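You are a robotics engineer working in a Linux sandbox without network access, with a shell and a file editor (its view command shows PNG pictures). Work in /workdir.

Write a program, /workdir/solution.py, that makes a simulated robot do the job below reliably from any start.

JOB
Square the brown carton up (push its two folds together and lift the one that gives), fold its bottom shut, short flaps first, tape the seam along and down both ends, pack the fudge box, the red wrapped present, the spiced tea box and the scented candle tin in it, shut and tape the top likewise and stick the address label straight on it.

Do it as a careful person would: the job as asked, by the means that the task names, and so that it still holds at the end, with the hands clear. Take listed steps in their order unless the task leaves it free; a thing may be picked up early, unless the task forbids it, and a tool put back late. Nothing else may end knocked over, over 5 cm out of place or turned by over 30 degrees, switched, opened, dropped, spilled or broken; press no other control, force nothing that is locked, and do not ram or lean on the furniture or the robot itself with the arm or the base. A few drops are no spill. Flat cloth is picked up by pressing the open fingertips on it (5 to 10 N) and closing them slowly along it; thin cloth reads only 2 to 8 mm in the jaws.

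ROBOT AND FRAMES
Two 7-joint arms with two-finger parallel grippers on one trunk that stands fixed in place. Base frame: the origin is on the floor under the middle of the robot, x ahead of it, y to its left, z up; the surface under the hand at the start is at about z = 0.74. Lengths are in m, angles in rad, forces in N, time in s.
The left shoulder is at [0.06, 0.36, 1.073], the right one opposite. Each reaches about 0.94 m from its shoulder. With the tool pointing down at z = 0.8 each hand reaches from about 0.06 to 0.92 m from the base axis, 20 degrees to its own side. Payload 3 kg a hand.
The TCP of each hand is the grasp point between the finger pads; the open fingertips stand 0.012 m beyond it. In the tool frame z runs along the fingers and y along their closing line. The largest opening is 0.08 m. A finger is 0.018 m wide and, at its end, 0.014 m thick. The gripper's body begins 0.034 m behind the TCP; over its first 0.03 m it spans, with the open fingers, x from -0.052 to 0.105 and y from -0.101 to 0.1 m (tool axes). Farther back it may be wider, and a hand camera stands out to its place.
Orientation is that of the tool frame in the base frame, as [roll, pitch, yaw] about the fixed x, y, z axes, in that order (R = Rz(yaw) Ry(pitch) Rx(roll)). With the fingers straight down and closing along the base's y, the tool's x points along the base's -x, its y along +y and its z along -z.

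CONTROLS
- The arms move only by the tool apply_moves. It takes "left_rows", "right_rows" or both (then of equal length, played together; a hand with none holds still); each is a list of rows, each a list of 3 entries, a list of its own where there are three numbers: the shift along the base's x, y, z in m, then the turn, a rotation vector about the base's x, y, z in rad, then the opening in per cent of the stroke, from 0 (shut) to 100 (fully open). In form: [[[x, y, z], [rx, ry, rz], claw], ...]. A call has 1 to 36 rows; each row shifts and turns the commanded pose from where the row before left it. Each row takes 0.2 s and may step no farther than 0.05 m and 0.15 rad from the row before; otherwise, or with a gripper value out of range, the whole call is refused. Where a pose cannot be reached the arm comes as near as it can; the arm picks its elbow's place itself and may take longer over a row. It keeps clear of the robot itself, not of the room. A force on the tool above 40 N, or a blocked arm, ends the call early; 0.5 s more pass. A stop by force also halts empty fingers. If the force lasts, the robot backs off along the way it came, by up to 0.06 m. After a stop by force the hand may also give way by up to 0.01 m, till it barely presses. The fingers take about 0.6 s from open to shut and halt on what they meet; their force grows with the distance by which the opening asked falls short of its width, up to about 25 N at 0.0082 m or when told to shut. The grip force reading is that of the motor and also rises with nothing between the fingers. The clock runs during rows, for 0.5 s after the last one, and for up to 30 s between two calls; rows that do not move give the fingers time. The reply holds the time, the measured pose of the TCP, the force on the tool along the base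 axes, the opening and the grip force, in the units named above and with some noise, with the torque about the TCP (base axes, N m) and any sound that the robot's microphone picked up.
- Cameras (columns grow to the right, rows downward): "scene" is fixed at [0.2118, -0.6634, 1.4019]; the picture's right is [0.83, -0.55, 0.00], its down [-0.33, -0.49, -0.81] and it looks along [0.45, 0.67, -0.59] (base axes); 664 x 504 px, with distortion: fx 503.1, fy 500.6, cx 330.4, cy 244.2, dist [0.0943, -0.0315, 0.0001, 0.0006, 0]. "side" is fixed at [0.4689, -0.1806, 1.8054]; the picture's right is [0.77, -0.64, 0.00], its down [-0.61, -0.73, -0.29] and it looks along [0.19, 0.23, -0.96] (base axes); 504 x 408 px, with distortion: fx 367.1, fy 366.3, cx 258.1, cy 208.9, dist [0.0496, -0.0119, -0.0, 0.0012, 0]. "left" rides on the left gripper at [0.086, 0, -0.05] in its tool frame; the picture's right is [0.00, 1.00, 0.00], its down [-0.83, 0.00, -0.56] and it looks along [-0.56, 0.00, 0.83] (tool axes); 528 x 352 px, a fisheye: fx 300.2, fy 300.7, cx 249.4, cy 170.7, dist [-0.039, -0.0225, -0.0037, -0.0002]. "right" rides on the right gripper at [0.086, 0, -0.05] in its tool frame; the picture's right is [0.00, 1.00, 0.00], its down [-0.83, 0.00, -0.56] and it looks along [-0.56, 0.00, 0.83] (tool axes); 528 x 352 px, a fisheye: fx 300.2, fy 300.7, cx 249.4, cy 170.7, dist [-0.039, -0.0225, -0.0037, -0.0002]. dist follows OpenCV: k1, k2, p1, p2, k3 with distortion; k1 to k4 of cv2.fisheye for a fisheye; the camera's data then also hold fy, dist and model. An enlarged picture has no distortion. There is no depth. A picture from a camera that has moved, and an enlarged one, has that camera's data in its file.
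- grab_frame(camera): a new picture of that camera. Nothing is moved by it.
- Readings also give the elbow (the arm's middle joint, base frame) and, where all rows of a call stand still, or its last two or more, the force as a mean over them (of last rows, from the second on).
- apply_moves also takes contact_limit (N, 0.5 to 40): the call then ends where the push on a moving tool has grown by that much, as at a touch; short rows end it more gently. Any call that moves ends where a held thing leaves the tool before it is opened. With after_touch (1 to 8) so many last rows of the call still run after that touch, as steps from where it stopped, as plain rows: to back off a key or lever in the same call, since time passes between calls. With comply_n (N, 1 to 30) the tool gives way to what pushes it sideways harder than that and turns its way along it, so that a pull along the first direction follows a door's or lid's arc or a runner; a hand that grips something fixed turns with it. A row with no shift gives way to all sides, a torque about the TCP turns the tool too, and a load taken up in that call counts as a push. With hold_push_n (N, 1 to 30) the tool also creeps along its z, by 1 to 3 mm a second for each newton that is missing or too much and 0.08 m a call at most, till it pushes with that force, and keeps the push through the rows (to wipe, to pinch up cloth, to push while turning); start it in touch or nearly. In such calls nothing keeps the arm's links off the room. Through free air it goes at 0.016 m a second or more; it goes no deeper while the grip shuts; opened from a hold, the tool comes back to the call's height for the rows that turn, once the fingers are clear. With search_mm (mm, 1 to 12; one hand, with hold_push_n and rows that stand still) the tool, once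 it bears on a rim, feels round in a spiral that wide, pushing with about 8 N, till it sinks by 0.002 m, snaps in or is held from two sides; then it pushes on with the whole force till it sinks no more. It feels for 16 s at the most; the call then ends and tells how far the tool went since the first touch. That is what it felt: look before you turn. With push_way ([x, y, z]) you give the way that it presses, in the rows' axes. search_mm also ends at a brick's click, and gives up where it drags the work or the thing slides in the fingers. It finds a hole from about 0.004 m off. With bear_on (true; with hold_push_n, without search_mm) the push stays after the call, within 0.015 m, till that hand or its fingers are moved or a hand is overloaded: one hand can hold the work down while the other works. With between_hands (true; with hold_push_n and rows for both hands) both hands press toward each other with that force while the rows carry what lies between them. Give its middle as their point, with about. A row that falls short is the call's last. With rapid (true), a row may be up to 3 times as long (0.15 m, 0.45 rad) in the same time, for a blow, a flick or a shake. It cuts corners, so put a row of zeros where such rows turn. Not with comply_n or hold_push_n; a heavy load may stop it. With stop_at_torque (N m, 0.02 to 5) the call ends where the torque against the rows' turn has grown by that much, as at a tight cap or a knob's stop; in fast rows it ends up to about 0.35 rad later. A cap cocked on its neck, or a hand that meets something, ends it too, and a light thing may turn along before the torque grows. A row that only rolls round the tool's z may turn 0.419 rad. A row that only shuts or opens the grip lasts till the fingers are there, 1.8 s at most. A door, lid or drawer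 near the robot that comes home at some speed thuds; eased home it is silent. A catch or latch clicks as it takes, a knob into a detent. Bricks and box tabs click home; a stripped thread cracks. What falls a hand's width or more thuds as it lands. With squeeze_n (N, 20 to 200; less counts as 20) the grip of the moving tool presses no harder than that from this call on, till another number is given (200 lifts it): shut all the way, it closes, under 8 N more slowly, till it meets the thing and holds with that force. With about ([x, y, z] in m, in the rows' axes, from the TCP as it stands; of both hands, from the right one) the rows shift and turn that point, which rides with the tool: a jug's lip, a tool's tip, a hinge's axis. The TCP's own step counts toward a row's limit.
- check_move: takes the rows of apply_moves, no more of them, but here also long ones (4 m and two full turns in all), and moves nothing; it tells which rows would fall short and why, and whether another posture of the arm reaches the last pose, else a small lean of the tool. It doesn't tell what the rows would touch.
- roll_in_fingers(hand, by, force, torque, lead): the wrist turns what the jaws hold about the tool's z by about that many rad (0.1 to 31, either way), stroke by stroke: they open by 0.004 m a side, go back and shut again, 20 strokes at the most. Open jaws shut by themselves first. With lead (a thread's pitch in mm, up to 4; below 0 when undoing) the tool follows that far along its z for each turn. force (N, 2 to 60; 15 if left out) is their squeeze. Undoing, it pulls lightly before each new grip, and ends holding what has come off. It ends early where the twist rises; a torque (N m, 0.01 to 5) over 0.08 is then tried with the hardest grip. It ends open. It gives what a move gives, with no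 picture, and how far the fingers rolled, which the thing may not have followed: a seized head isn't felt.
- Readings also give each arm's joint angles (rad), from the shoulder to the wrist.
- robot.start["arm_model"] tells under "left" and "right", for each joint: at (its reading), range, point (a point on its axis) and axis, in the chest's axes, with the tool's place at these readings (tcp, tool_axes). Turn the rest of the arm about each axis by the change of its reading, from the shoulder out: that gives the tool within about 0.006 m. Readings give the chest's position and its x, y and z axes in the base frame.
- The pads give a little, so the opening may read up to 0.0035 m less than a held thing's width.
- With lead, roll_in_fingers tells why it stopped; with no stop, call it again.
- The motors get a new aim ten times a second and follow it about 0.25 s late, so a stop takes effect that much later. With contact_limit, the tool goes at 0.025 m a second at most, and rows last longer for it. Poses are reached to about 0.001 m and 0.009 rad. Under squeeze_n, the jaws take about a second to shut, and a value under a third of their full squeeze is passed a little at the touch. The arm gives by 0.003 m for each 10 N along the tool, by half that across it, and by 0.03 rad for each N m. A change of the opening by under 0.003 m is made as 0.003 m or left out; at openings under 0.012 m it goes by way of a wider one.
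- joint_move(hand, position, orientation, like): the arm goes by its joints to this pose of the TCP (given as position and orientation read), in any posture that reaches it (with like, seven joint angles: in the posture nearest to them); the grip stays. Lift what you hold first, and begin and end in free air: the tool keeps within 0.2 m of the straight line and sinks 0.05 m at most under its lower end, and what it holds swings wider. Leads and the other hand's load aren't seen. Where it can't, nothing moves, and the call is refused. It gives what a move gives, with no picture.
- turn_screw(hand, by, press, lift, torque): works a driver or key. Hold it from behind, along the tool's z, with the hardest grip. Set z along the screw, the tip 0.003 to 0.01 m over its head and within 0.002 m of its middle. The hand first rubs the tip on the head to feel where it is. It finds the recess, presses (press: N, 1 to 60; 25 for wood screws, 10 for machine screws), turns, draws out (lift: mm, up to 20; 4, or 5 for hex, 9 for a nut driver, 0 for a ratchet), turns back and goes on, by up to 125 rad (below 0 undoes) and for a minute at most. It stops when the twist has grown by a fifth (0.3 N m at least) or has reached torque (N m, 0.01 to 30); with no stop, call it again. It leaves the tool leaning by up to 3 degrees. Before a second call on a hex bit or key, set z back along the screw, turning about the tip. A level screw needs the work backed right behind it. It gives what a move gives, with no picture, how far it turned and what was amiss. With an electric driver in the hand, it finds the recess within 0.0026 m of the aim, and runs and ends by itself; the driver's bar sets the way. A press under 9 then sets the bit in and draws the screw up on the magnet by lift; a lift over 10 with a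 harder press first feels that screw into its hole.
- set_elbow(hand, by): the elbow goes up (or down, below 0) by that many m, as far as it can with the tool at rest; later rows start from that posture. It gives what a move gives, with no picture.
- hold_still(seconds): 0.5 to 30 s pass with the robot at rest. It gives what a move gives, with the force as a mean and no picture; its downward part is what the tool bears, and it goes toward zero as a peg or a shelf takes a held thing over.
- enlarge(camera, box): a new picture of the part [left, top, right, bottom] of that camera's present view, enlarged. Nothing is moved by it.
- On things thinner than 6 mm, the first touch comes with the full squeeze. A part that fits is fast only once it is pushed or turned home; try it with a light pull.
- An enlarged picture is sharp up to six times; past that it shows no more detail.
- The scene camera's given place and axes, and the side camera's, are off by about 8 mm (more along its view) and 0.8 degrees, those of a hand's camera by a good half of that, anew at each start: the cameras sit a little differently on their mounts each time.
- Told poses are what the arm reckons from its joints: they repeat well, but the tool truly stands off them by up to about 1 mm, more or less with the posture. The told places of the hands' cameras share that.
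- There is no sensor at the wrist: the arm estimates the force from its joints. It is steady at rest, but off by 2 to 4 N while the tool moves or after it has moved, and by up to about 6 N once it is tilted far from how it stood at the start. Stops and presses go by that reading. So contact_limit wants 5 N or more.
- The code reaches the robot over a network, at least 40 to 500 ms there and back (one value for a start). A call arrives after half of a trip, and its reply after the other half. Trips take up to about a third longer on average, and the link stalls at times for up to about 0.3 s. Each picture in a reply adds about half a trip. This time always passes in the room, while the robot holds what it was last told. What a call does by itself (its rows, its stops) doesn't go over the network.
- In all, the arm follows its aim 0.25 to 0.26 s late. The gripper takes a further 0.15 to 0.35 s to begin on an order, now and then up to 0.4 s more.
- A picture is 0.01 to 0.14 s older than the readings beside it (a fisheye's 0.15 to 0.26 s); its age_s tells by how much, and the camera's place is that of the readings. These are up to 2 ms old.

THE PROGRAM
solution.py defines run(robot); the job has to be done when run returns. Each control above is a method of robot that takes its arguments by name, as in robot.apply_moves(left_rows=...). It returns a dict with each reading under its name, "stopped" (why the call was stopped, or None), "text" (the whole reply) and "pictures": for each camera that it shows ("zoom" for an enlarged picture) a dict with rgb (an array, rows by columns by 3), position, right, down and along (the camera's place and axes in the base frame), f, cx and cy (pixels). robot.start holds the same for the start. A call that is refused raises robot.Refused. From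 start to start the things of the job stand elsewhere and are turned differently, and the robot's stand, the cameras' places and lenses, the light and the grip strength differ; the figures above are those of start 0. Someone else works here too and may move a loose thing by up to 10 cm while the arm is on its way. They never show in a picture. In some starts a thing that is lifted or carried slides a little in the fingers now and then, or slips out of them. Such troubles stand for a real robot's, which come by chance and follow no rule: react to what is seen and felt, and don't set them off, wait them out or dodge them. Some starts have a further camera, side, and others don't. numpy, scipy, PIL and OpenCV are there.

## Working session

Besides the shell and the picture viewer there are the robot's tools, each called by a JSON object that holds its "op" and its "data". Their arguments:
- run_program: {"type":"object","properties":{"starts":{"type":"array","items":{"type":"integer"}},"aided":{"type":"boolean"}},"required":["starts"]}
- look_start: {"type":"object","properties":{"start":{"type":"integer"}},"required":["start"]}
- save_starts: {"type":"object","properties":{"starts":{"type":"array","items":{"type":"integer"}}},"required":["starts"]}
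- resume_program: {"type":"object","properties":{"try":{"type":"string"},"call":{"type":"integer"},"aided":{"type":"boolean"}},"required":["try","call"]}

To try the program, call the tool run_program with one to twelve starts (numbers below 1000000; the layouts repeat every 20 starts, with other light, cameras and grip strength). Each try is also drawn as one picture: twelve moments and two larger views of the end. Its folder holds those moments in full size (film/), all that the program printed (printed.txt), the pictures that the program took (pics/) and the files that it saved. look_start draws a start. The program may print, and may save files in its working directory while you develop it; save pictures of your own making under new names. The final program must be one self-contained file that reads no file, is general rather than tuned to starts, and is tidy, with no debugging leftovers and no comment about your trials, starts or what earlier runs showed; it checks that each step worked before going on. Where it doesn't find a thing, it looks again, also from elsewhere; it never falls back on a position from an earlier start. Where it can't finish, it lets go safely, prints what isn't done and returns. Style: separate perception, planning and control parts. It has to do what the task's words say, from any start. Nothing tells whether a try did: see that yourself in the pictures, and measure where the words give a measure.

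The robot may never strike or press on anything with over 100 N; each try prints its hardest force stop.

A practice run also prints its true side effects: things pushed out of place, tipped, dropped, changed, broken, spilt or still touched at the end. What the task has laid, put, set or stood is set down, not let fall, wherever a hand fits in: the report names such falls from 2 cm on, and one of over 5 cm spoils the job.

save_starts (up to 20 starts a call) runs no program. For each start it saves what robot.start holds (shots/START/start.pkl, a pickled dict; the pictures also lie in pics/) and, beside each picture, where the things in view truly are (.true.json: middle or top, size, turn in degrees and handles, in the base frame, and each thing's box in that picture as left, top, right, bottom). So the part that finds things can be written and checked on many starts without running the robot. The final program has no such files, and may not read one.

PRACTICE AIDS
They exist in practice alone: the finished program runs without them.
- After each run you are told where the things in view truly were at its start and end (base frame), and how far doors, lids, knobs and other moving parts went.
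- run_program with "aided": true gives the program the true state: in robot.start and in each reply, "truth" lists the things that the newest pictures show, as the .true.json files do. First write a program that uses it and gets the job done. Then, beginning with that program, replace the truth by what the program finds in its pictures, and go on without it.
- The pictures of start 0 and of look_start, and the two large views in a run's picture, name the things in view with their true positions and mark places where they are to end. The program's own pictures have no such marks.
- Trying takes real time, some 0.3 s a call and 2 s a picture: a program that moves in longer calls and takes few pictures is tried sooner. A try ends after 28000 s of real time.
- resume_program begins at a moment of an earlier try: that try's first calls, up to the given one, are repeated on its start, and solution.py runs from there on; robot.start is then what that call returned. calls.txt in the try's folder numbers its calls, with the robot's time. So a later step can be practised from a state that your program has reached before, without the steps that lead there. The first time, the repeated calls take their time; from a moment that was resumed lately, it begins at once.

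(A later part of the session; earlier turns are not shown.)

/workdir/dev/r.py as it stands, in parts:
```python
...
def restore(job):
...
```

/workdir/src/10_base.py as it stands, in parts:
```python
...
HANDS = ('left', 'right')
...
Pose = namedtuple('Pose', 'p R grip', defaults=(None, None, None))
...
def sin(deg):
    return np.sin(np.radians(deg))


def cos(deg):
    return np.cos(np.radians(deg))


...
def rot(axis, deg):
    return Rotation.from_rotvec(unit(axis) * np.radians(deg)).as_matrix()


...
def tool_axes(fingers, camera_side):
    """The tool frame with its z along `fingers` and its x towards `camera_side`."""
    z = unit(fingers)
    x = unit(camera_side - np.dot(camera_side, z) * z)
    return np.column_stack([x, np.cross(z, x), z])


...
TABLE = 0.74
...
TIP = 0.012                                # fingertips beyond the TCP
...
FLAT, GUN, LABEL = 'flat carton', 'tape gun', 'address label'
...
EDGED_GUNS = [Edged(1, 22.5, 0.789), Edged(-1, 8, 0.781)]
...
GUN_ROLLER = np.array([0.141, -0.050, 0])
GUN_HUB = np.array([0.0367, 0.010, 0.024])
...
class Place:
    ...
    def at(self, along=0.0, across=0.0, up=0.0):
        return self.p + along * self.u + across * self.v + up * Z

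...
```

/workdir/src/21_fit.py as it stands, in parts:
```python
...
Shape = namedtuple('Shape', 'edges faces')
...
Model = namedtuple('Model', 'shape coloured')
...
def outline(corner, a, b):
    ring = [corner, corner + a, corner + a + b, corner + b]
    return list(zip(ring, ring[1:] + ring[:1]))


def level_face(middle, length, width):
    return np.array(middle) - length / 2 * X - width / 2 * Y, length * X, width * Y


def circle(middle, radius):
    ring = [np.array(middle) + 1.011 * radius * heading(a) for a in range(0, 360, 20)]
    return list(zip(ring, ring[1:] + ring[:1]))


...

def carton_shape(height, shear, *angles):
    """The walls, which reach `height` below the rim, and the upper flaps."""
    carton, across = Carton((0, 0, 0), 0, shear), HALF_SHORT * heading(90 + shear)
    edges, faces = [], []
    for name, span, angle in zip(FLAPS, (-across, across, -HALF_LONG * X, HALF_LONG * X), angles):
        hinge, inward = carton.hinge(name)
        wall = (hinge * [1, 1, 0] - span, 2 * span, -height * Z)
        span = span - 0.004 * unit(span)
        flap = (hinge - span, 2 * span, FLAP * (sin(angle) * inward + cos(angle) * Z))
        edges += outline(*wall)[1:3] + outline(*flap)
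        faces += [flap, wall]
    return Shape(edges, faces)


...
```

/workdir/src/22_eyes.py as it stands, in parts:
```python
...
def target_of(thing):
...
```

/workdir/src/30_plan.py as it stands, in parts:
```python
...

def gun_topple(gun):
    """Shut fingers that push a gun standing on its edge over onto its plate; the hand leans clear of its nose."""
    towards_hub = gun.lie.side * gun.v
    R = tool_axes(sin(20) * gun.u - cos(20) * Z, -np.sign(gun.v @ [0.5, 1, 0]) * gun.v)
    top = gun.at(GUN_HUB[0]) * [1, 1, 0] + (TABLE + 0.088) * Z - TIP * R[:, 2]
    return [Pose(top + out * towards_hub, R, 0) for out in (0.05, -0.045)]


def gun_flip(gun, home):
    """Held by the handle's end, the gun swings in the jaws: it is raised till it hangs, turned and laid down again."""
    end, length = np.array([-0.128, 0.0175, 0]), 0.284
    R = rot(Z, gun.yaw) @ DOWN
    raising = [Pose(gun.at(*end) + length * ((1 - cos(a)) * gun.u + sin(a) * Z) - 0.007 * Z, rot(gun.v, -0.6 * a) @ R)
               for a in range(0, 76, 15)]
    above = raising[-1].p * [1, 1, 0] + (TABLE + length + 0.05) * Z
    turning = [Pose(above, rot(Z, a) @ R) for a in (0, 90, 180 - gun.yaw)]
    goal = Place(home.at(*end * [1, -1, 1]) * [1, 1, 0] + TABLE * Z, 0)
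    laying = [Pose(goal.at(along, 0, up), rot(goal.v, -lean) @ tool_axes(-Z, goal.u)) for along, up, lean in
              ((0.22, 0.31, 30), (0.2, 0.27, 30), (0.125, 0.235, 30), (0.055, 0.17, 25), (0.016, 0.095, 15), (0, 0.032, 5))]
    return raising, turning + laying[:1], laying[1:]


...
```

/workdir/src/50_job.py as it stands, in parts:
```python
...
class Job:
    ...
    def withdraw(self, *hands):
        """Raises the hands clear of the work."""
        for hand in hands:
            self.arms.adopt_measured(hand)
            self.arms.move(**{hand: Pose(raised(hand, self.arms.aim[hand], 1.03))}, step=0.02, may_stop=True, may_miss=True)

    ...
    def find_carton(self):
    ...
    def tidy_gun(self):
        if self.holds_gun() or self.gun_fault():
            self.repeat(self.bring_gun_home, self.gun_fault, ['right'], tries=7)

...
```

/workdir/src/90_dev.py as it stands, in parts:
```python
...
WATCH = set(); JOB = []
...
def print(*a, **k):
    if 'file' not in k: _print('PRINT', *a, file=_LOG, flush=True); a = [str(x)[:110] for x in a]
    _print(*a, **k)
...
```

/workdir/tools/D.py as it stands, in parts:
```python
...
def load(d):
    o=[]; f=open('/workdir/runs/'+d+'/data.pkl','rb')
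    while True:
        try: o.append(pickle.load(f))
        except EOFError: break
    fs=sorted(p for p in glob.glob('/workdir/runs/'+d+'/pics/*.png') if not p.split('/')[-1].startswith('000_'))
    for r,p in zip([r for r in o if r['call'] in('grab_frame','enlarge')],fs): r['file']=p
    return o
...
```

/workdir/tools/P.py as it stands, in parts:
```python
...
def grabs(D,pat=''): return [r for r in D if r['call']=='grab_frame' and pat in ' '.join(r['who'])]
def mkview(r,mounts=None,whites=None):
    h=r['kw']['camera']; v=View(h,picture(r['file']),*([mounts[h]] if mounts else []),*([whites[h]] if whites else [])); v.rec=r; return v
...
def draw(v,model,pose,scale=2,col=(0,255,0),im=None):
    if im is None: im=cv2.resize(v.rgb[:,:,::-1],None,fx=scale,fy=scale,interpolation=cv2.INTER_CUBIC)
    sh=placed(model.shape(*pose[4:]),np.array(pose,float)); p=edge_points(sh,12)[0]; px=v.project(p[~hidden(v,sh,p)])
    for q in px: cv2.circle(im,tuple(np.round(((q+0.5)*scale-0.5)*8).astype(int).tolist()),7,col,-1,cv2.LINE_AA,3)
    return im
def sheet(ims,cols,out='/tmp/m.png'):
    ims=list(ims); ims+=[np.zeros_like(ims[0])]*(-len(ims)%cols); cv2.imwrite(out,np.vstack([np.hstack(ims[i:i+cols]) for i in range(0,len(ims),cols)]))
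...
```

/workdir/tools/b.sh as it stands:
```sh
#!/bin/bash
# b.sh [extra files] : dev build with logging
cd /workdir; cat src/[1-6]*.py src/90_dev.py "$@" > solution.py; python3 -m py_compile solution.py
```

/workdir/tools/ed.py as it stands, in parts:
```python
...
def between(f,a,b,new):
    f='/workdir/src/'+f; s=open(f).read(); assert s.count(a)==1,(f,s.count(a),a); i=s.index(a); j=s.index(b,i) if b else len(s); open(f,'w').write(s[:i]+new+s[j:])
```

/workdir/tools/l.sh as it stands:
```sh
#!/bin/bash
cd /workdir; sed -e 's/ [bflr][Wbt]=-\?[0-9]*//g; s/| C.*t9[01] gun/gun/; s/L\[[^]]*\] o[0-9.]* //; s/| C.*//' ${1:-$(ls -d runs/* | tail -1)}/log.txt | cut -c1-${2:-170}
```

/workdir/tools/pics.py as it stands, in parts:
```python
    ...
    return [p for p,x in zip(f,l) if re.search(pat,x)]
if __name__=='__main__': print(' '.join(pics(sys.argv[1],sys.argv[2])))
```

{"op": "resume_program", "data": {"try": "096_start5", "call": 97, "aided": true}}

```text
start 5: the program ran to its end; ended at 635 s after 181 calls; force stops 0; side effects: none; picture: runs/099_start5/film.png
truly, at the start (base frame, m): brown carton middle [0.651, -0.068, 0.742], turned -91.0 degrees; fudge box middle [0.633, 0.206, 0.761], turned 1.0 degrees; brown carton inside top [0.606, -0.067, 0.818], turned -91.0 degrees; red wrapped present middle [0.53, 0.295, 0.763], turned 3.0 degrees; spiced tea box middle [0.63, 0.298, 0.765], turned 6.0 degrees; scented candle tin middle [0.535, 0.201, 0.764], turned -87.0 degrees; address label middle [0.74, 0.207, 0.815], turned -93.0 degrees; brown carton back wall middle [0.649, -0.218, 0.751], turned to 178.0 degrees (shut 90.0, open 0.0); brown carton back bottom flap middle [0.56, -0.217, 0.751], turned to 0.0 degrees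 (shut 90.0, open 0.0); brown carton right wall middle [0.648, -0.253, 0.744], turned to 2.0 degrees (shut 90.0, open 0.0); brown carton right bottom flap middle [0.563, -0.252, 0.744], turned to -0.0 degrees (shut 90.0, open 0.0); brown carton front bottom flap middle [0.562, -0.067, 0.742], turned to 0.0 degrees (shut 90.0, open 0.0); brown carton back top flap middle [0.737, -0.219, 0.751], turned to 0.0 degrees (shut 90.0, open 0.0); brown carton left wall middle [0.651, -0.033, 0.748], turned to 2.0 degrees (shut 90.0, open 0.0); brown carton left bottom flap middle [0.566, -0.032, 0.748], turned to 0.0 degrees (shut 90.0, open 0.0); brown carton front top flap middle [0.74, -0.069, 0.742], turned to 0.0 degrees (shut 90.0, open 0.0)
truly, at the end (base frame, m): brown carton middle [0.63, -0.008, 0.866], turned 169.0 degrees; fudge box middle [0.633, 0.206, 0.761], turned 1.0 degrees; brown carton inside top [0.616, -0.084, 0.911], turned 169.0 degrees; red wrapped present middle [0.53, 0.295, 0.763], turned 3.0 degrees; spiced tea box middle [0.63, 0.298, 0.765], turned 6.0 degrees; scented candle tin middle [0.535, 0.201, 0.764], turned -87.0 degrees; address label middle [0.74, 0.207, 0.815], turned -93.0 degrees; brown carton right bottom flap middle [0.54, -0.071, 0.914], turned to 88.3 degrees (shut 90.0, open 0.0); brown carton front bottom flap middle [0.625, -0.032, 0.947], turned to 39.6 degrees (shut 90.0, open 0.0); brown carton back bottom flap middle [0.6, -0.134, 0.947], turned to 38.8 degrees (shut 90.0, open 0.0); brown carton right wall middle [0.503, -0.062, 0.866], turned to 87.7 degrees (shut 90.0, open 0.0); brown carton left bottom flap middle [0.685, -0.096, 0.914], turned to 88.4 degrees (shut 90.0, open 0.0); brown carton back wall middle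 [0.595, -0.158, 0.866], turned to 92.3 degrees (shut 90.0, open 0.0); brown carton right top flap middle [0.503, -0.062, 0.782], turned to 0.4 degrees (shut 90.0, open 0.0); brown carton left wall middle [0.722, -0.105, 0.866], turned to 87.7 degrees (shut 90.0, open 0.0); brown carton front top flap middle [0.63, -0.009, 0.778], turned to 0.9 degrees (shut 90.0, open 0.0)
truly, parts that move: brown carton back wall turns from 90 (shut) to 0 (open) degrees: 178 at the start, 45.5 to 178 on the way, 92.3 at the end; brown carton back bottom flap turns from 90 (shut) to 0 (open) degrees: 0 at the start, -62.9 to 90.3 on the way, 38.8 at the end; brown carton right wall turns from 90 (shut) to 0 (open) degrees: 2 at the start, 2 to 134.5 on the way, 87.7 at the end; brown carton right bottom flap turns from 90 (shut) to 0 (open) degrees: -0 at the start, -0 to 123.6 on the way, 88.3 at the end; brown carton front bottom flap turns from 90 (shut) to 0 (open) degrees: 0 at the start, -78.5 to 90.3 on the way, 39.6 at the end; brown carton back top flap turns from 90 (shut) to 0 (open) degrees: 0 at the start, -1.5 to 1.4 on the way, 1.1 at the end; brown carton left wall turns from 90 (shut) to 0 (open) degrees: 2 at the start, 2 to 134.5 on the way, 87.7 at the end; brown carton left bottom flap turns from 90 (shut) to 0 (open) degrees: 0 at the start, 0 to 123.7 on the way, 88.4 at the end
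Fault: the tape gun does not lie in its place
Fault: the tape gun does not lie in its place
Fault: the tape gun does not lie in its place
Fault: the tape gun does not lie in its place
Fault: the tape gun does not lie in its place
Fault: the tape gun does not lie in its place
Fault: the tape gun does not lie in its place
Failure('the tape gun does not lie in its place')
```

```bash
cd /workdir && tools/l.sh runs/099_start5 190 | grep -v '^[0-9]* t[0-9]* \(look\|withdraw\)' | head -70
```

```text
SEE upturned tape gun  3 ['e0.45 c1.00', 'e0.55 c0.59'] [ 0.9653 -0.5514  0.767 ] -1.9 err [ 200.3 -266.4  -22. ] 24.1 stale
SEE tape gun  3 ['e0.23 c0.61', 'e0.23 c0.63'] None 
SEE Edged(side=1, pitch=22.5, level=0.789)  3 ['e0.86 c1.00', 'e0.68 c0.94'] [ 0.7653 -0.2842  0.789 ] -27.5 err [0.3 0.8 0. ] -1.5 stale
SEE Edged(side=1, pitch=22.5, level=0.789)  3 ['e0.68 c0.98', 'e0.66 c1.00'] [ 0.7654 -0.2845  0.789 ] -28.0 err [0.4 0.5 0. ] -2.0 stale
128 t277 topple_gun:1421 R[0, 0, -1] o0.0 q-0.14 g24 gun[0.765, -0.285, 0.789] y-26.0 t90
129 t282 topple_gun:1422 R[1, 2, 1] o0.0 q0.01 g24 gun[0.727, -0.35, 0.789] y-41.0 t90
SEE upturned tape gun  3 ['e0.43 c1.00', 'e0.52 c0.59'] [ 0.9662 -0.5525  0.767 ] -3.2 err [ 239.2 -202.5  -22. ] 37.8 stale
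SEE tape gun  3 ['e0.25 c0.63', 'e0.24 c0.59'] None 
SEE Edged(side=1, pitch=22.5, level=0.789)  3 ['e0.80 c1.00', 'e0.65 c0.98'] [ 0.7278 -0.3492  0.789 ] -41.7 err [0.8 0.8 0. ] -0.7
SEE Edged(side=1, pitch=22.5, level=0.789)  3 ['e0.68 c0.98', 'e0.64 c1.00'] [ 0.7278 -0.3498  0.789 ] -42.3 err [0.8 0.2 0. ] -1.3 stale
PRINT Fault: the tape gun does not lie in its place
158 t341 topple_gun:1421 R[0, 0, 1] o0.0 q-0.24 g25 gun[0.727, -0.35, 0.789] y-41.0 t90
159 t346 topple_gun:1422 R[1, 1, 0] o0.0 q0.00 g25 gun[0.674, -0.403, 0.789] y-57.0 t90
SEE tape gun  3 ['e0.40 c1.00', 'e0.42 c0.60'] None 
SEE Edged(side=1, pitch=22.5, level=0.789)  3 ['e0.70 c1.00', 'e0.62 c1.00'] [ 0.6756 -0.4034  0.789 ] -59.2 err [ 1.6 -0.4  0. ] -2.2 stale
SEE Edged(side=-1, pitch=8, level=0.781)  3 ['e0.67 c1.00', 'e0.67 c1.00'] [ 0.6736 -0.403   0.781 ] -55.4 err [-0.4  0.  -8. ] 1.6 stale
PRINT Fault: the tape gun does not lie in its place
174 t385 topple_gun:1421 R[1, 0, 0] o0.0 q0.00 g25 gun[0.674, -0.403, 0.789] y-57.0 t90
175 t390 topple_gun:1422 R[-2, -2, 1] o0.0 q-0.42 g25 gun[0.736, -0.356, 0.789] y-40.0 t90
SEE upturned tape gun  3 ['e0.38 c1.00', 'e0.55 c0.59'] [ 0.9672 -0.5521  0.767 ] -2.3 err [ 231.2 -196.1  -22. ] 37.7 stale
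SEE tape gun  3 ['e0.24 c0.61', 'e0.20 c0.59'] None 
SEE Edged(side=1, pitch=22.5, level=0.789)  3 ['e0.82 c1.00', 'e0.63 c0.98'] [ 0.7373 -0.3558  0.789 ] -41.4 err [1.3 0.2 0. ] -1.4
SEE Edged(side=1, pitch=22.5, level=0.789)  3 ['e0.65 c1.00', 'e0.65 c1.00'] [ 0.7373 -0.3558  0.789 ] -42.1 err [1.3 0.2 0. ] -2.1 stale
PRINT Fault: the tape gun does not lie in its place
203 t447 topple_gun:1421 R[0, 1, 1] o0.0 q-0.25 g22 gun[0.736, -0.356, 0.789] y-40.0 t90
204 t448 topple_gun:1421 R[0, 0, 1] o0.0 q-0.11 g22 gun[0.736, -0.356, 0.789] y-40.0 t90
205 t453 topple_gun:1422 R[2, 2, 1] o0.0 q-0.08 g22 gun[0.684, -0.41, 0.789] y-55.0 t90
SEE tape gun  3 ['e0.41 c0.95', 'e0.48 c0.48'] None 
SEE Edged(side=1, pitch=22.5, level=0.789)  3 ['e0.74 c1.00', 'e0.61 c1.00'] [ 0.6853 -0.4105  0.789 ] -56.4 err [ 1.3 -0.5  0. ] -1.4 stale
SEE Edged(side=1, pitch=22.5, level=0.789)  3 ['e0.66 c1.00', 'e0.66 c1.00'] [ 0.6854 -0.4101  0.789 ] -56.4 err [ 1.4 -0.1  0. ] -1.4 stale
PRINT Fault: the tape gun does not lie in its place
219 t490 topple_gun:1421 R[1, -1, 1] o0.0 q-0.11 g24 gun[0.684, -0.41, 0.789] y-55.0 t90
220 t495 topple_gun:1422 R[1, 1, 1] o0.0 q0.07 g24 gun[0.619, -0.45, 0.789] y-67.0 t90
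SEE upturned tape gun  3 ['e0.43 c1.00', 'e0.54 c0.59'] [ 0.9669 -0.5515  0.767 ] -2.3 err [ 347.9 -101.5  -22. ] 64.7 stale
SEE tape gun  3 ['e0.24 c0.61', 'e0.23 c0.59'] None 
SEE Edged(side=1, pitch=22.5, level=0.789)  3 ['e0.69 c1.00', 'e0.68 c1.00'] [ 0.6212 -0.4504  0.789 ] -69.1 err [ 2.2 -0.4  0. ] -2.1 stale
SEE Edged(side=-1, pitch=8, level=0.781)  3 ['e0.65 c1.00', 'e0.65 c1.00'] [ 0.6181 -0.4501  0.781 ] -65.6 err [-0.9 -0.1 -8. ] 1.4 stale
PRINT Fault: the tape gun does not lie in its place
248 t551 topple_gun:1421 R[-1, 0, 1] o0.0 q-0.18 g25 gun[0.619, -0.45, 0.789] y-67.0 t90
249 t556 topple_gun:1422 R[-2, 0, 1] o0.0 q-0.33 g25 gun[0.687, -0.415, 0.789] y-51.0 t90
SEE tape gun  3 ['e0.38 c1.00', 'e0.43 c0.67'] None 
SEE Edged(side=1, pitch=22.5, level=0.789)  3 ['e0.70 c1.00', 'e0.55 c1.00'] [ 0.6881 -0.4143  0.789 ] -52.9 err [1.1 0.7 0. ] -1.9 stale
SEE Edged(side=-1, pitch=8, level=0.781)  3 ['e0.65 c1.00', 'e0.67 c1.00'] [ 0.6865 -0.4146  0.781 ] -49.1 err [-0.5  0.4 -8. ] 1.9 stale
PRINT Fault: the tape gun does not lie in its place
264 t595 topple_gun:1421 R[1, 0, 0] o0.0 q-0.16 g25 gun[0.687, -0.415, 0.789] y-51.0 t90
265 t600 topple_gun:1422 R[-2, -2, 0] o0.0 q-0.32 g25 gun[0.744, -0.361, 0.789] y-34.0 t90
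SEE tape gun  3 ['e0.43 c1.00', 'e0.48 c0.59'] None 
SEE Edged(side=1, pitch=22.5, level=0.789)  3 ['e0.83 c0.98', 'e0.57 c0.98'] [ 0.7454 -0.3608  0.789 ] -35.1 err [0.4 0.2 0. ] -1.1 stale
SEE Edged(side=1, pitch=22.5, level=0.789)  3 ['e0.71 c0.98', 'e0.64 c1.00'] [ 0.7457 -0.3606  0.789 ] -35.5 err [0.7 0.4 0. ] -1.5 stale
PRINT Fault: the tape gun does not lie in its place
EXC Failure('the tape gun does not lie in its place') [('tidy_gun', 1476), ('repeat', 1209)]
PRINT Failure('the tape gun does not lie in its place')
```

View /workdir/runs/099_start5/film.png

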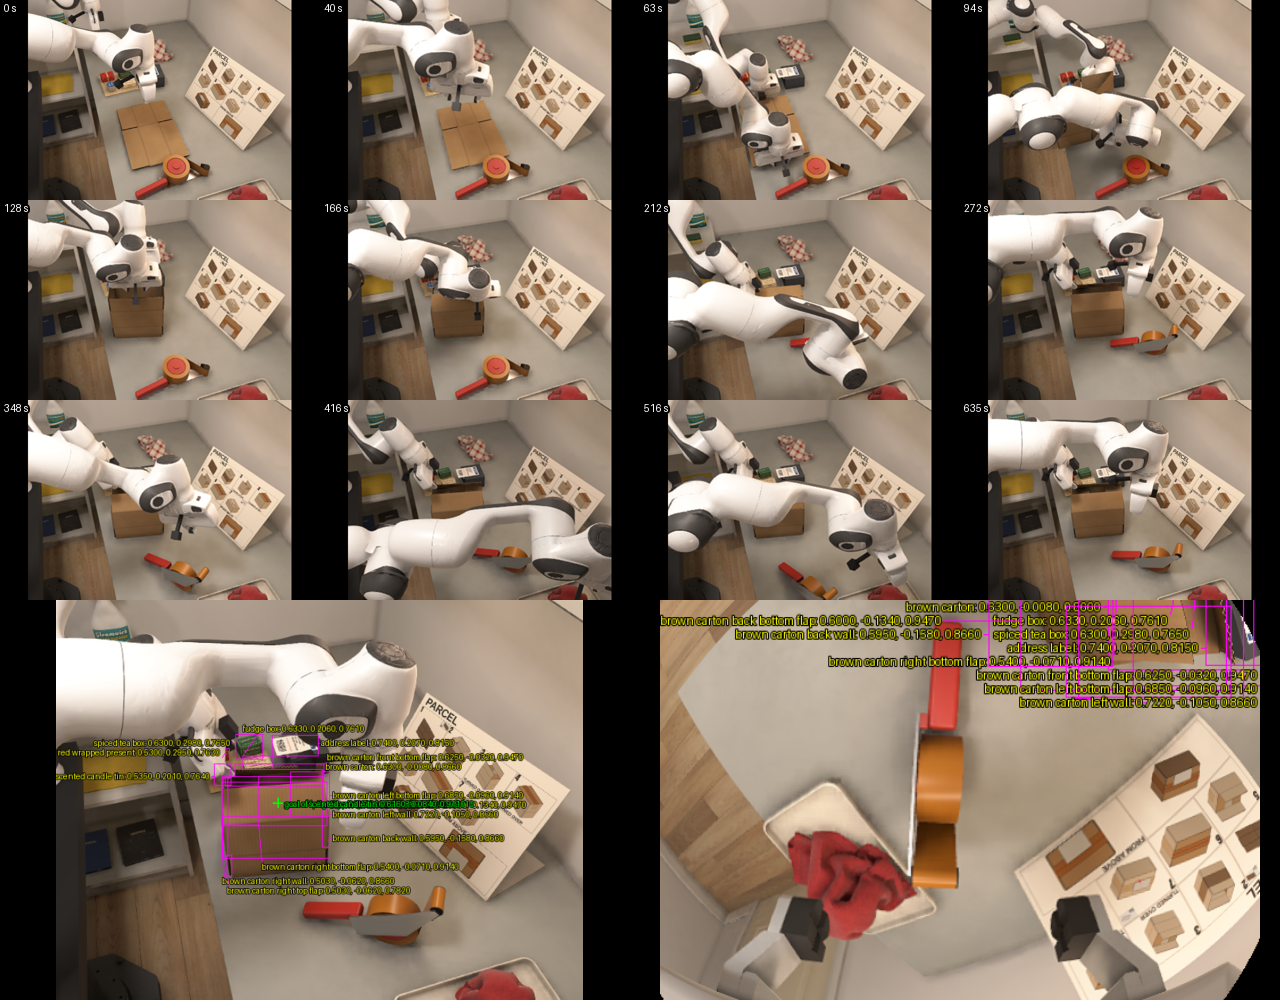

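```bash
cd /workdir && cat tools/P.py tools/Q.py tools/D.py | head -90; ls runs/099_start5/pics | grep png | tr '\n' ' '
```

```text
import sys, time; sys.path.insert(0,'/workdir/tools'); from D import *
import os
exec(''.join(open('/workdir/src/'+f).read() for f in sorted(f for f in os.listdir('/workdir/src') if f[0] in '123')))
np.set_printoptions(precision=2,suppress=True,linewidth=200)
def grabs(D,pat=''): return [r for r in D if r['call']=='grab_frame' and pat in ' '.join(r['who'])]
def mkview(r,mounts=None,whites=None):
    h=r['kw']['camera']; v=View(h,picture(r['file']),*([mounts[h]] if mounts else []),*([whites[h]] if whites else [])); v.rec=r; return v
def setup(d):
    D=load(d); G=grabs(D); f='/workdir/runs/%s/mounts.pkl'%d
    if not os.path.exists(f): pickle.dump(find_mounts([mkview(r) for r in G[:12]]),open(f,'wb'))
    m=pickle.load(open(f,'rb')); w={h:table_white([mkview(r,m) for r in G[:10] if r['kw']['camera']==h]) for h in HANDS}
    return D,G,(lambda r: mkview(r,m,w))
def runs(pat='069*'): return [d.split('/')[-1] for d in sorted(glob.glob('/workdir/runs/'+pat))]
def true_flat(K):
    t=K['brown carton']; return Place([*(np.array(t['centre']) + 0.075 * heading(t['yaw']))[:2], TABLE], t['yaw'] + 90)
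def draw(v,model,pose,scale=2,col=(0,255,0),im=None):
    if im is None: im=cv2.resize(v.rgb[:,:,::-1],None,fx=scale,fy=scale,interpolation=cv2.INTER_CUBIC)
    sh=placed(model.shape(*pose[4:]),np.array(pose,float)); p=edge_points(sh,12)[0]; px=v.project(p[~hidden(v,sh,p)])
    for q in px: cv2.circle(im,tuple(np.round(((q+0.5)*scale-0.5)*8).astype(int).tolist()),7,col,-1,cv2.LINE_AA,3)
    return im
def sheet(ims,cols,out='/tmp/m.png'):
    ims=list(ims); ims+=[np.zeros_like(ims[0])]*(-len(ims)%cols); cv2.imwrite(out,np.vstack([np.hstack(ims[i:i+cols]) for i in range(0,len(ims),cols)]))
def true_carton(recs):
    F={}; [F.update(r['fresh']) for r in recs]
    if 'brown carton' not in F: return None
    t=F['brown carton']; c=np.array(t['centre']); sg=1 if c[2]>0.83 else -1; yaw=t['yaw']
    w=[(180-t['now'] if 'back' in n else t['now']) for n,t in F.items() if n.endswith('wall') and 'now' in t]; w=w[0] if w else 90
    m=c+HALF_SHORT*heading(yaw+sg*w)
    if 'brown carton back wall' in F: m=(c+F['brown carton back wall']['centre'])/2
    if 'brown carton left wall' in F and 'brown carton right wall' in F:
        d=np.array(F['brown carton right wall']['centre'])-F['brown carton left wall']['centre']; yaw=np.degrees(np.arctan2(d[1],d[0]))
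    C=Carton([*m[:2],RIM_ON_FLAPS if sg>0 else RIM_ON_BOTTOM],wrap(yaw,180,20),sg*(w-90)); C.flaps={}
    for n,t in F.items():
        if n.endswith(('bottom flap' if sg>0 else 'top flap')):
            l=C.local(t['pivot']); C.flaps[('far' if l[0]>0 else 'near') if abs(l[0])>abs(l[1]) else ('left' if l[1]>0 else 'right')]=t['now']
    return C
FL=('near','far','left','right')
def carton_sets(G):
    i=0
    while i<len(G):
        w=[x.split(':')[0] for x in G[i]['who']]
        if 'find_carton' in w and i+1<len(G): yield G[i:i+2]; i+=2
        elif 'shut_and_tape' in w and 'take_gun' not in w and G[i]['kw']['camera']=='right' and 'find_carton' in str(G[i-1]['who']): yield G[i:i+1]; i+=1
        else: i+=1
# offline views of a run made without the dev build
import sys; sys.path.insert(0,'/workdir/tools'); from P import *
def qsetup(d):
    F=sorted(glob.glob('/workdir/runs/%s/pics/*.png'%d)); F=[f for f in F if not f.split('/')[-1].startswith('000') and f.endswith(('left.png','right.png'))]
    hand=lambda f:f[:-4].split('_')[-1]
    f='/workdir/runs/%s/mounts2.pkl'%d
    if not os.path.exists(f):
        m=find_mounts([View(hand(x),picture(x)) for x in F[:12]])
        w={h:table_white([View(h,picture(x),m[h]) for x in F[:12] if hand(x)==h]) for h in HANDS}; pickle.dump((m,w),open(f,'wb'))
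    m,w=pickle.load(open(f,'rb'))
    def V(x):
        if isinstance(x,int): x=[y for y in F if int(y.split('/')[-1].split('_')[0])==x][0]
        return View(hand(x),picture(x),m[hand(x)],w[hand(x)])
    return F,V
import pickle, glob, json, numpy as np, cv2
def load(d):
    o=[]; f=open('/workdir/runs/'+d+'/data.pkl','rb')
    while True:
        try: o.append(pickle.load(f))
        except EOFError: break
    fs=sorted(p for p in glob.glob('/workdir/runs/'+d+'/pics/*.png') if not p.split('/')[-1].startswith('000_'))
    for r,p in zip([r for r in o if r['call'] in('grab_frame','enlarge')],fs): r['file']=p
    return o
def picture(path):
    p=json.load(open(path[:-4]+'.json')); p['rgb']=cv2.imread(path)[:,:,::-1].copy(); return p
125_right.png 128_right.png 131_right.png 134_right.png 144_right.png 147_right.png 149_right.png 151_right.png 155_right.png 161_right.png 163_right.png 165_right.png 169_right.png 179_right.png 181_right.png 184_right.png 186_right.png 188_right.png 194_right.png 196_right.png 198_right.png 201_right.png 203_right.png 206_right.png 212_right.png 214_right.png 216_right.png 218_right.png 229_right.png 231_right.png 233_right.png 236_right.png 238_right.png 244_right.png 246_right.png 249_right.png 251_right.png 253_right.png 255_right.png 261_right.png 263_right.png 265_right.png 268_right.png 278_right.png 280_right.png 282_right.png 284_right.png 287_right.png 292_right.png 294_right.png 296_right.png 299_right.png 301_right.png 304_right.png 309_right.png 311_right.png 313_right.png 316_right.png 318_right.png 320_right.png 
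```

```bash
cd /workdir && cat > /tmp/e1.py <<'E'
import sys; sys.path.insert(0,'/workdir/tools'); from P import *
D=load('099_start5'); G=grabs(D); print(len(G))
m,w=D[0]['mounts'],D[0]['whites']
V=[mkview(r,m,w) for r in G]
for i,r in enumerate(G[:24]): print(i,r['n'],r['who'][1],r['known']['red tape gun']['centre'])
ims=[]
for i in (6,7,8,22,23,24):
    t=G[i]['known']['red tape gun']; 
    ims.append(draw(V[i],target_of(EDGED_GUNS[0]).model,[*t['centre'],t['yaw']],1.25 if 0 else 2)[:560,200:860])
sheet(ims,3)
E
python3 /tmp/e1.py
```

```text
60
0 101 search:1240 [0.765, -0.285, 0.789]
1 103 search:1240 [0.765, -0.285, 0.789]
2 106 search:1240 [0.765, -0.285, 0.789]
3 108 search:1243 [0.765, -0.285, 0.789]
4 118 search:1243 [0.765, -0.285, 0.789]
5 120 search:1243 [0.765, -0.285, 0.789]
6 122 search:1243 [0.765, -0.285, 0.789]
7 124 search:1243 [0.765, -0.285, 0.789]
8 127 search:1243 [0.765, -0.285, 0.789]
9 132 search:1240 [0.727, -0.35, 0.789]
10 134 search:1240 [0.727, -0.35, 0.789]
11 136 search:1240 [0.727, -0.35, 0.789]
12 139 search:1243 [0.727, -0.35, 0.789]
13 149 search:1243 [0.727, -0.35, 0.789]
14 151 search:1243 [0.727, -0.35, 0.789]
15 153 search:1243 [0.727, -0.35, 0.789]
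16 155 search:1243 [0.727, -0.35, 0.789]
17 157 search:1243 [0.727, -0.35, 0.789]
18 162 search:1240 [0.674, -0.403, 0.789]
19 164 search:1240 [0.674, -0.403, 0.789]
20 166 search:1240 [0.674, -0.403, 0.789]
21 168 search:1243 [0.674, -0.403, 0.789]
22 170 search:1243 [0.674, -0.403, 0.789]
23 173 search:1243 [0.674, -0.403, 0.789]
```

View /tmp/m.png

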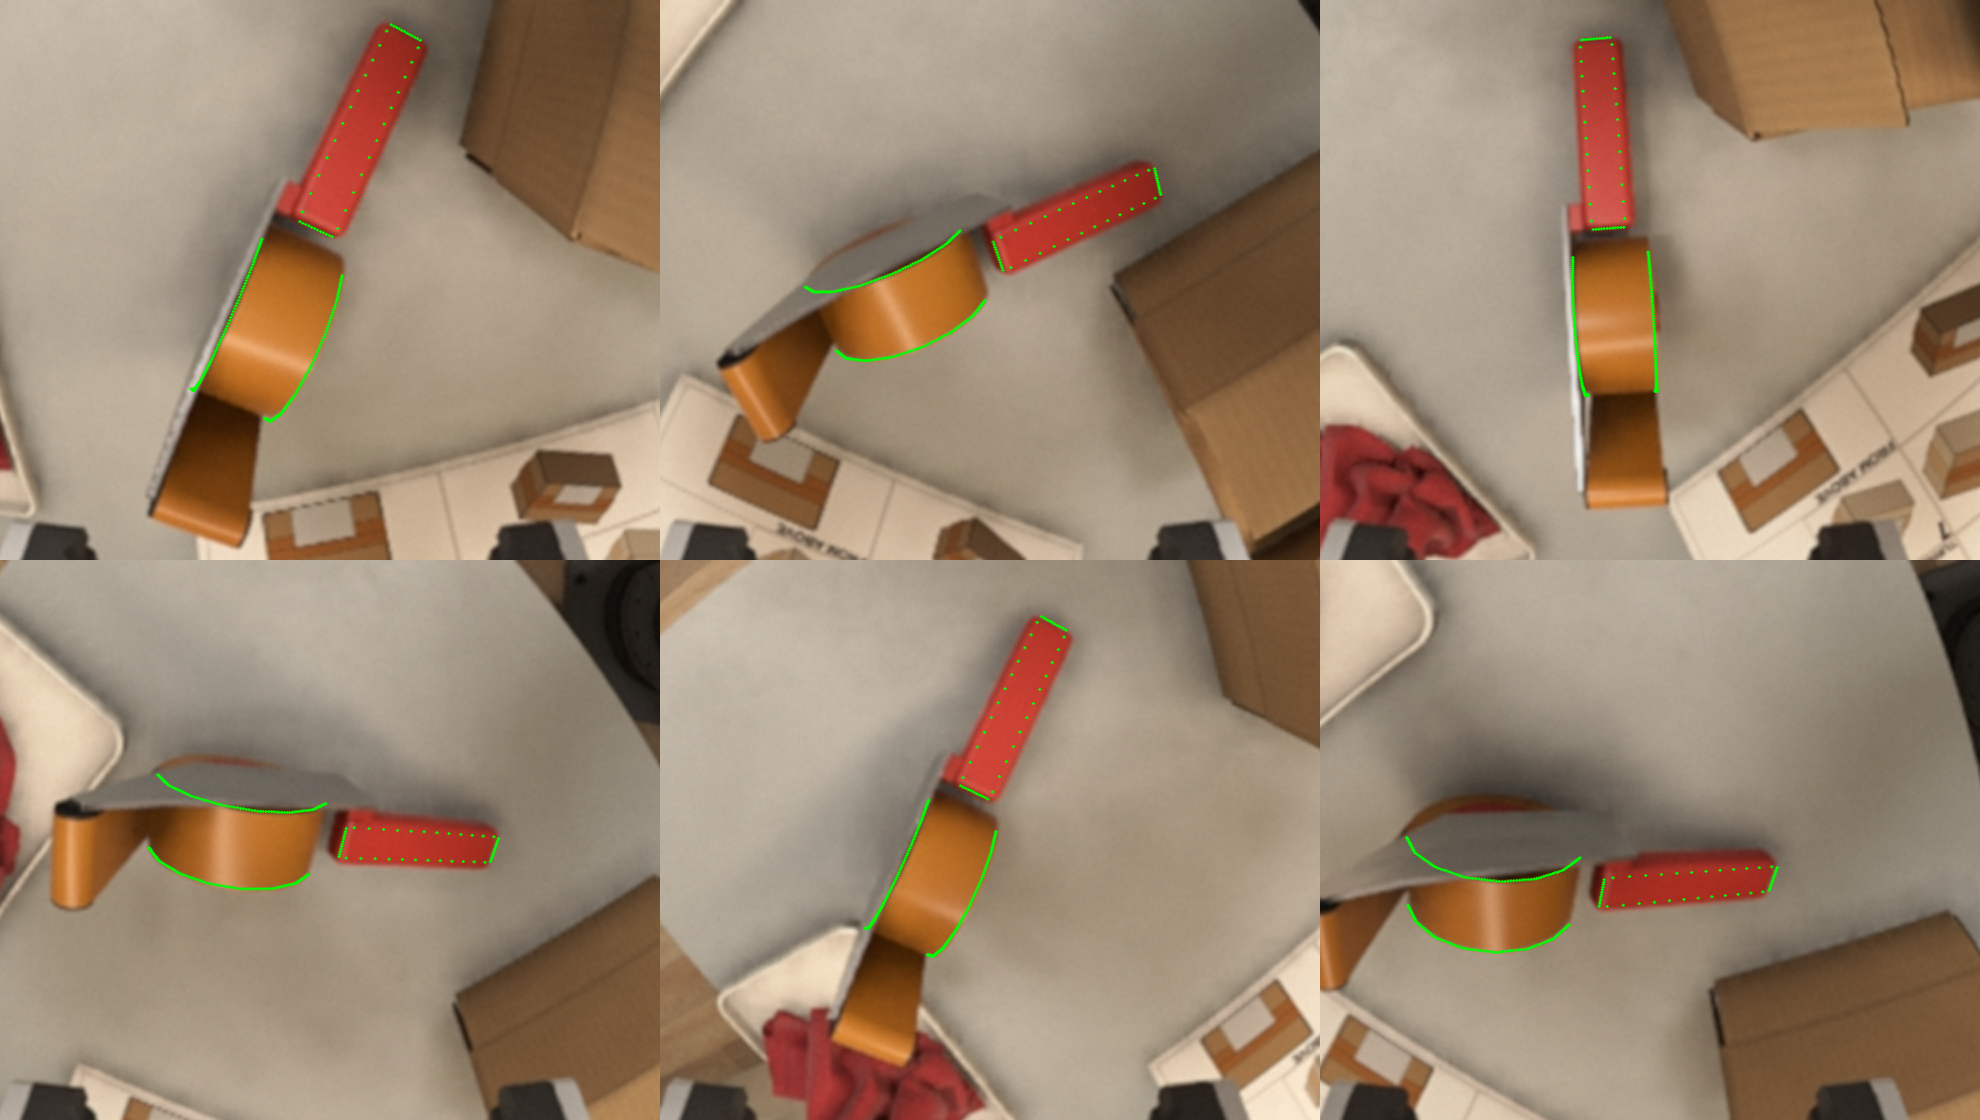

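```bash
cd /workdir && cat > /tmp/e2.py <<'E'
import sys; sys.path.insert(0,'/workdir/tools'); from P import *
import P
def mk(hw=0.025, top=0.005, rx=0.141, ry=-0.05, rw=0.02, rl=0.05):
    def edged_gun_shape(lie):
        R, stood = rot(Y, -lie.pitch), rot(Y, -lie.pitch) @ rot(X, -90 * lie.side)
        handle = np.array(level_face((-0.0865, 0, top + 0.0175 * lie.side), 0.133, hw)) @ R.T
        hub = stood @ (GUN_HUB * [1, 1, 0])
        rims = np.array([edge for face in (1, -1) for edge in circle(GUN_HUB * [1, 1, face], 0.0539)]) @ stood.T
        roller = level_face(stood @ np.array([rx,ry,0]), rw, rl)
        return Shape(np.vstack([outline(*handle), outline(*roller)[:3], rims[rims[..., 2].min(1) > hub[2] + 0.01]]),
                     [handle, level_face(hub + 0.054 * Z, 0.05, 0.03)])
    return edged_gun_shape
D=load('099_start5'); G=grabs(D); m,w=D[0]['mounts'],D[0]['whites']
sets=[]
for i in range(len(G)-2):
    if all(G[i+k]['who'][1].endswith('1243') for k in range(3)) and (i+3==len(G) or G[i+3]['who'][1].endswith('1240')): sets.append(([mkview(r,m,w) for r in G[i:i+3]],G[i]['known']['red tape gun'],0))
D=load('096_start9'); G=[r for r in grabs(D) if r['n']>120]; m,w=D[-1]['mounts'],D[-1]['whites']
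for r in G: print(r['n'],r['who'][1:3],r['kw']['camera'],r['known']['red tape gun']['centre'],r['known']['red tape gun']['yaw'])
if __name__=='__main__':
    f=mk(); ims=[]
    for V,t,k in sets[:3:2]:
        for v in V: ims.append(draw(v,Model(lambda:f(EDGED_GUNS[k]),None),[*t['centre'],t['yaw']],2)[:560,200:860])
    sheet(ims,3)
E
python3 /tmp/e2.py
```

```text
122 ['tape_fault:1495', 'repeat:1173'] left [0.489, -0.346, 0.779] 15.0
123 ['tape_fault:1495', 'repeat:1173'] right [0.489, -0.346, 0.779] 15.0
125 ['find_carton:1232', 'tape_fault:1495'] left [0.489, -0.346, 0.779] 15.0
126 ['find_carton:1232', 'tape_fault:1495'] right [0.489, -0.346, 0.779] 15.0
129 ['search:1210', 'find:1204'] left [0.489, -0.346, 0.779] 15.0
130 ['search:1210', 'find:1204'] right [0.489, -0.346, 0.779] 15.0
132 ['search:1210', 'find:1204'] left [0.489, -0.346, 0.779] 15.0
133 ['search:1210', 'find:1204'] right [0.489, -0.346, 0.779] 15.0
135 ['search:1210', 'find:1204'] left [0.489, -0.346, 0.779] 15.0
136 ['search:1210', 'find:1204'] right [0.489, -0.346, 0.779] 15.0
138 ['search:1210', 'find:1204'] left [0.489, -0.346, 0.779] 15.0
139 ['search:1210', 'find:1204'] right [0.489, -0.346, 0.779] 15.0
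141 ['search:1210', 'find:1204'] left [0.489, -0.346, 0.779] 15.0
142 ['search:1210', 'find:1204'] right [0.489, -0.346, 0.779] 15.0
145 ['search:1210', 'find:1204'] left [0.489, -0.346, 0.779] 15.0
146 ['search:1210', 'find:1204'] right [0.489, -0.346, 0.779] 15.0
```

View /tmp/m.png

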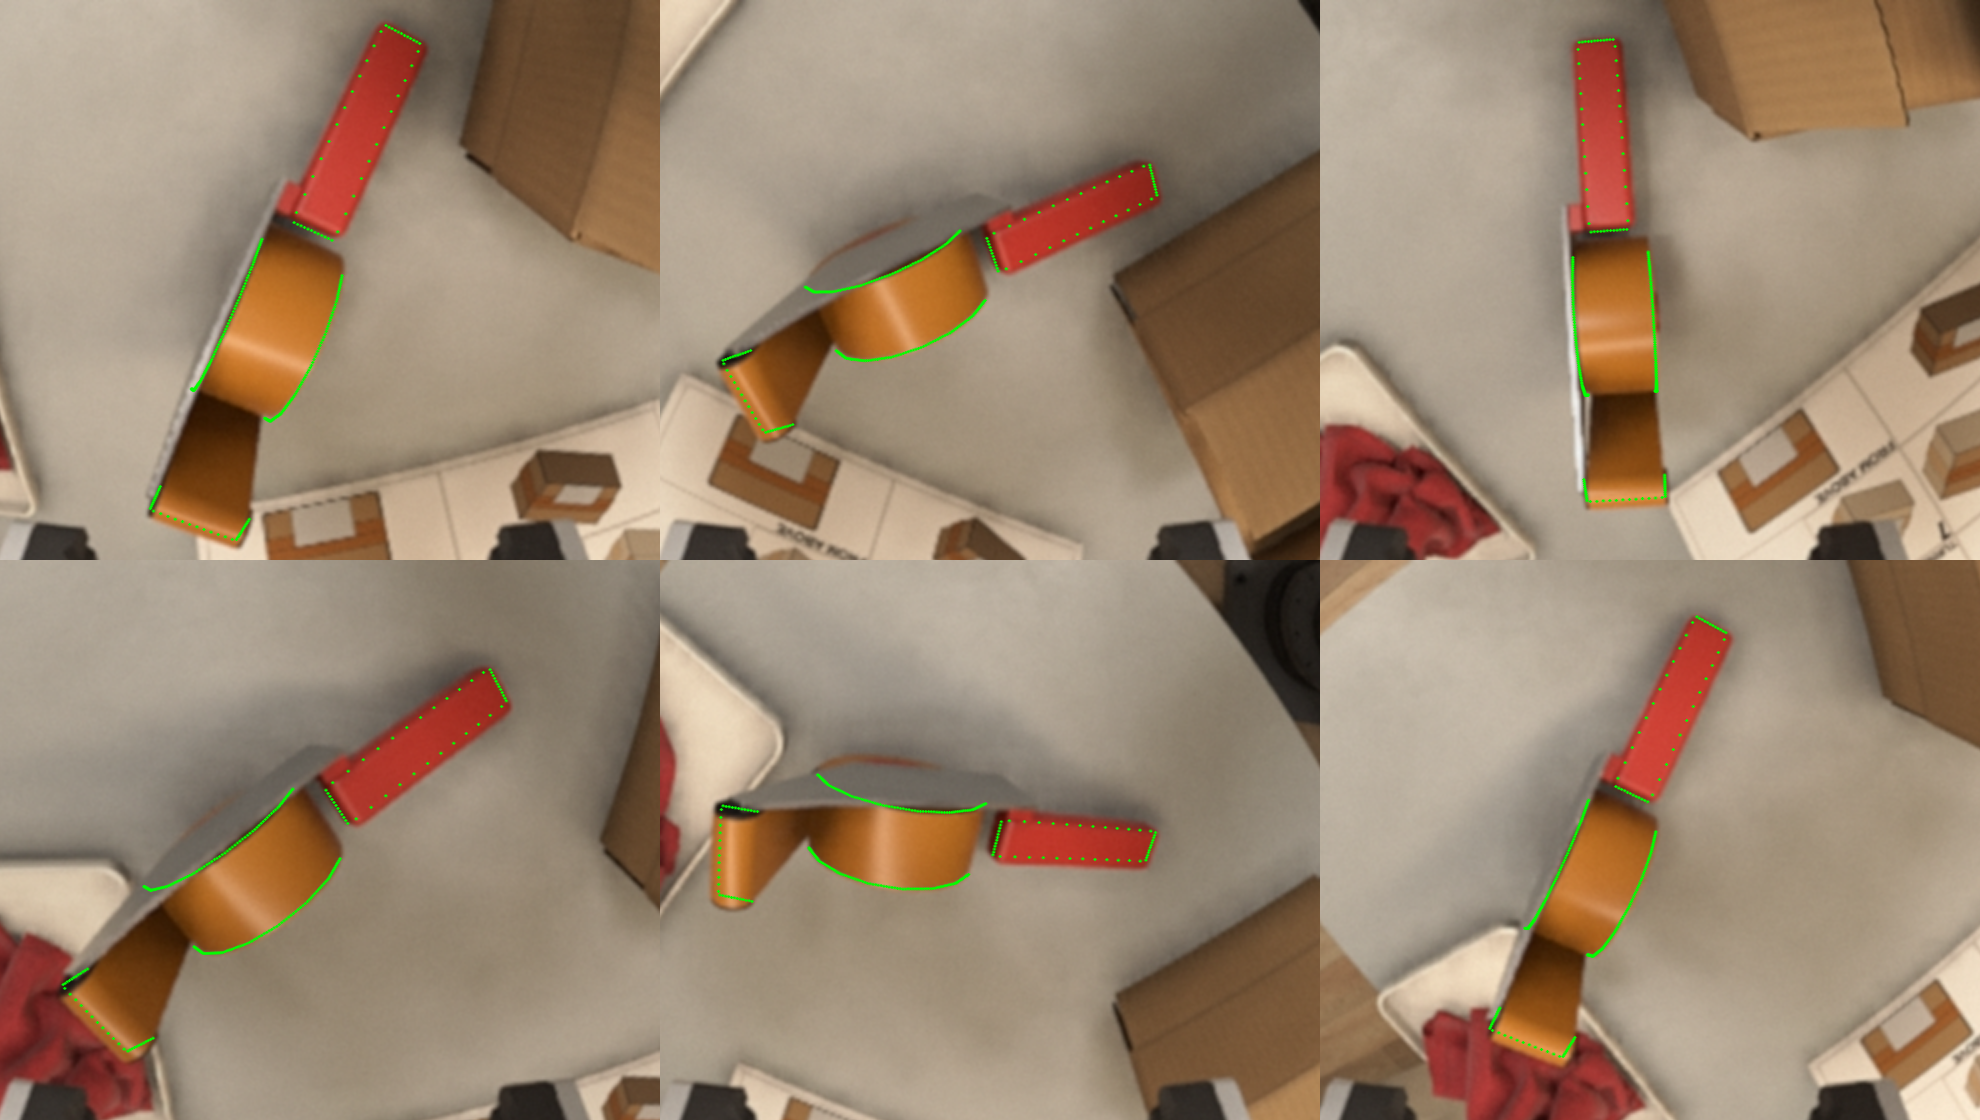

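```bash
cd /workdir && cat > /tmp/p.py <<'E'
exec(open('/workdir/tools/ed.py').read())
between('src/21_fit.py','def edged_gun_shape(lie):','def carton_shape(','''def edged_gun_shape(lie):
    """The handle, the roller, the top of the roll and the upper parts of its two rims."""
    R, stood = rot(Y, -lie.pitch), rot(Y, -lie.pitch) @ rot(X, -90 * lie.side)
    handle = np.array(level_face((-0.0865, 0, 0.004 + 0.0175 * lie.side), 0.133, 0.027)) @ R.T
    hub, roller = stood @ (GUN_HUB * [1, 1, 0]), level_face(stood @ GUN_ROLLER, 0.026, 0.051)
    rims = np.array([edge for face in (1, -1) for edge in circle(GUN_HUB * [1, 1, face], 0.0539)]) @ stood.T
    return Shape(np.vstack([outline(*handle), outline(*roller)[:3], rims[rims[..., 2].min(1) > hub[2] + 0.01]]),
                 [handle, level_face(hub + 0.054 * Z, 0.05, 0.03)])


''')
between('src/30_plan.py','def gun_topple(gun):','def gun_flip(','''def gun_topple(gun):
    """Shut fingers that push a gun standing on its edge over onto its plate. They rise, or it would only slide."""
    R = tool_axes(sin(20) * gun.u - cos(20) * Z, -np.sign(gun.v @ [0.5, 1, 0]) * gun.v)
    return [Pose(gun.at(GUN_HUB[0], out * gun.lie.side, TABLE + up - gun.p[2]) - TIP * R[:, 2], R, 0)
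            for out, up in ((0.05, 0.066), (0.039, 0.066), (0.004, 0.094), (-0.045, 0.1))]


''')
E
cat tools/ed.py; python3 /tmp/p.py; grep -n -A12 'def edged_gun_shape' src/21_fit.py | tail -5
python3 tools/res.py 096_start9 120 > dev/r.py; cat >> dev/r.py <<'E'
def main(job, steps):
    restore(job); WATCH.add('red tape gun')
    job.withdraw(*HANDS); job.find_carton()
    job.places[GUN]=None
    job.tidy_gun(); print('DONE')
E
tools/b.sh dev/r.py
```

```text
def sub(f,a,b):
    f='/workdir/src/'+f; s=open(f).read(); assert s.count(a)==1,(f,s.count(a),a); open(f,'w').write(s.replace(a,b))
def between(f,a,b,new):
    f='/workdir/src/'+f; s=open(f).read(); assert s.count(a)==1,(f,s.count(a),a); i=s.index(a); j=s.index(b,i) if b else len(s); open(f,'w').write(s[:i]+new+s[j:])
220-
221-
222-def carton_shape(height, shear, *angles):
223-    """The walls, which reach `height` below the rim, and the upper flaps."""
224-    carton, across = Carton((0, 0, 0), 0, shear), HALF_SHORT * heading(90 + shear)Traceback (most recent call last):
  File "/tmp/p.py", line 2, in <module>
    between('src/21_fit.py','def edged_gun_shape(lie):','def carton_shape(','''def edged_gun_shape(lie):
    ~~~~~~~^^^^^^^^^^^^^^^^^^^^^^^^^^^^^^^^^^^^^^^^^^^^^^^^^^^^^^^^^^^^^^^^^^^^^^^^^^^^^^^^^^^^^^^^^^^^^
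        """The handle, the roller, the top of the roll and the upper parts of its two rims."""
        ^^^^^^^^^^^^^^^^^^^^^^^^^^^^^^^^^^^^^^^^^^^^^^^^^^^^^^^^^^^^^^^^^^^^^^^^^^^^^^^^^^^^^^
    ...<7 lines>...
    
    
    ''')
    ^^^^
  File "<string>", line 4, in between
FileNotFoundError: [Errno 2] No such file or directory: '/workdir/src/src/21_fit.py'
```

```bash
cd /workdir && sed -i "s#'src/#'#g" /tmp/p.py && python3 /tmp/p.py && tools/b.sh dev/r.py && grep -c 'They rise' solution.py
```

```text
1
```

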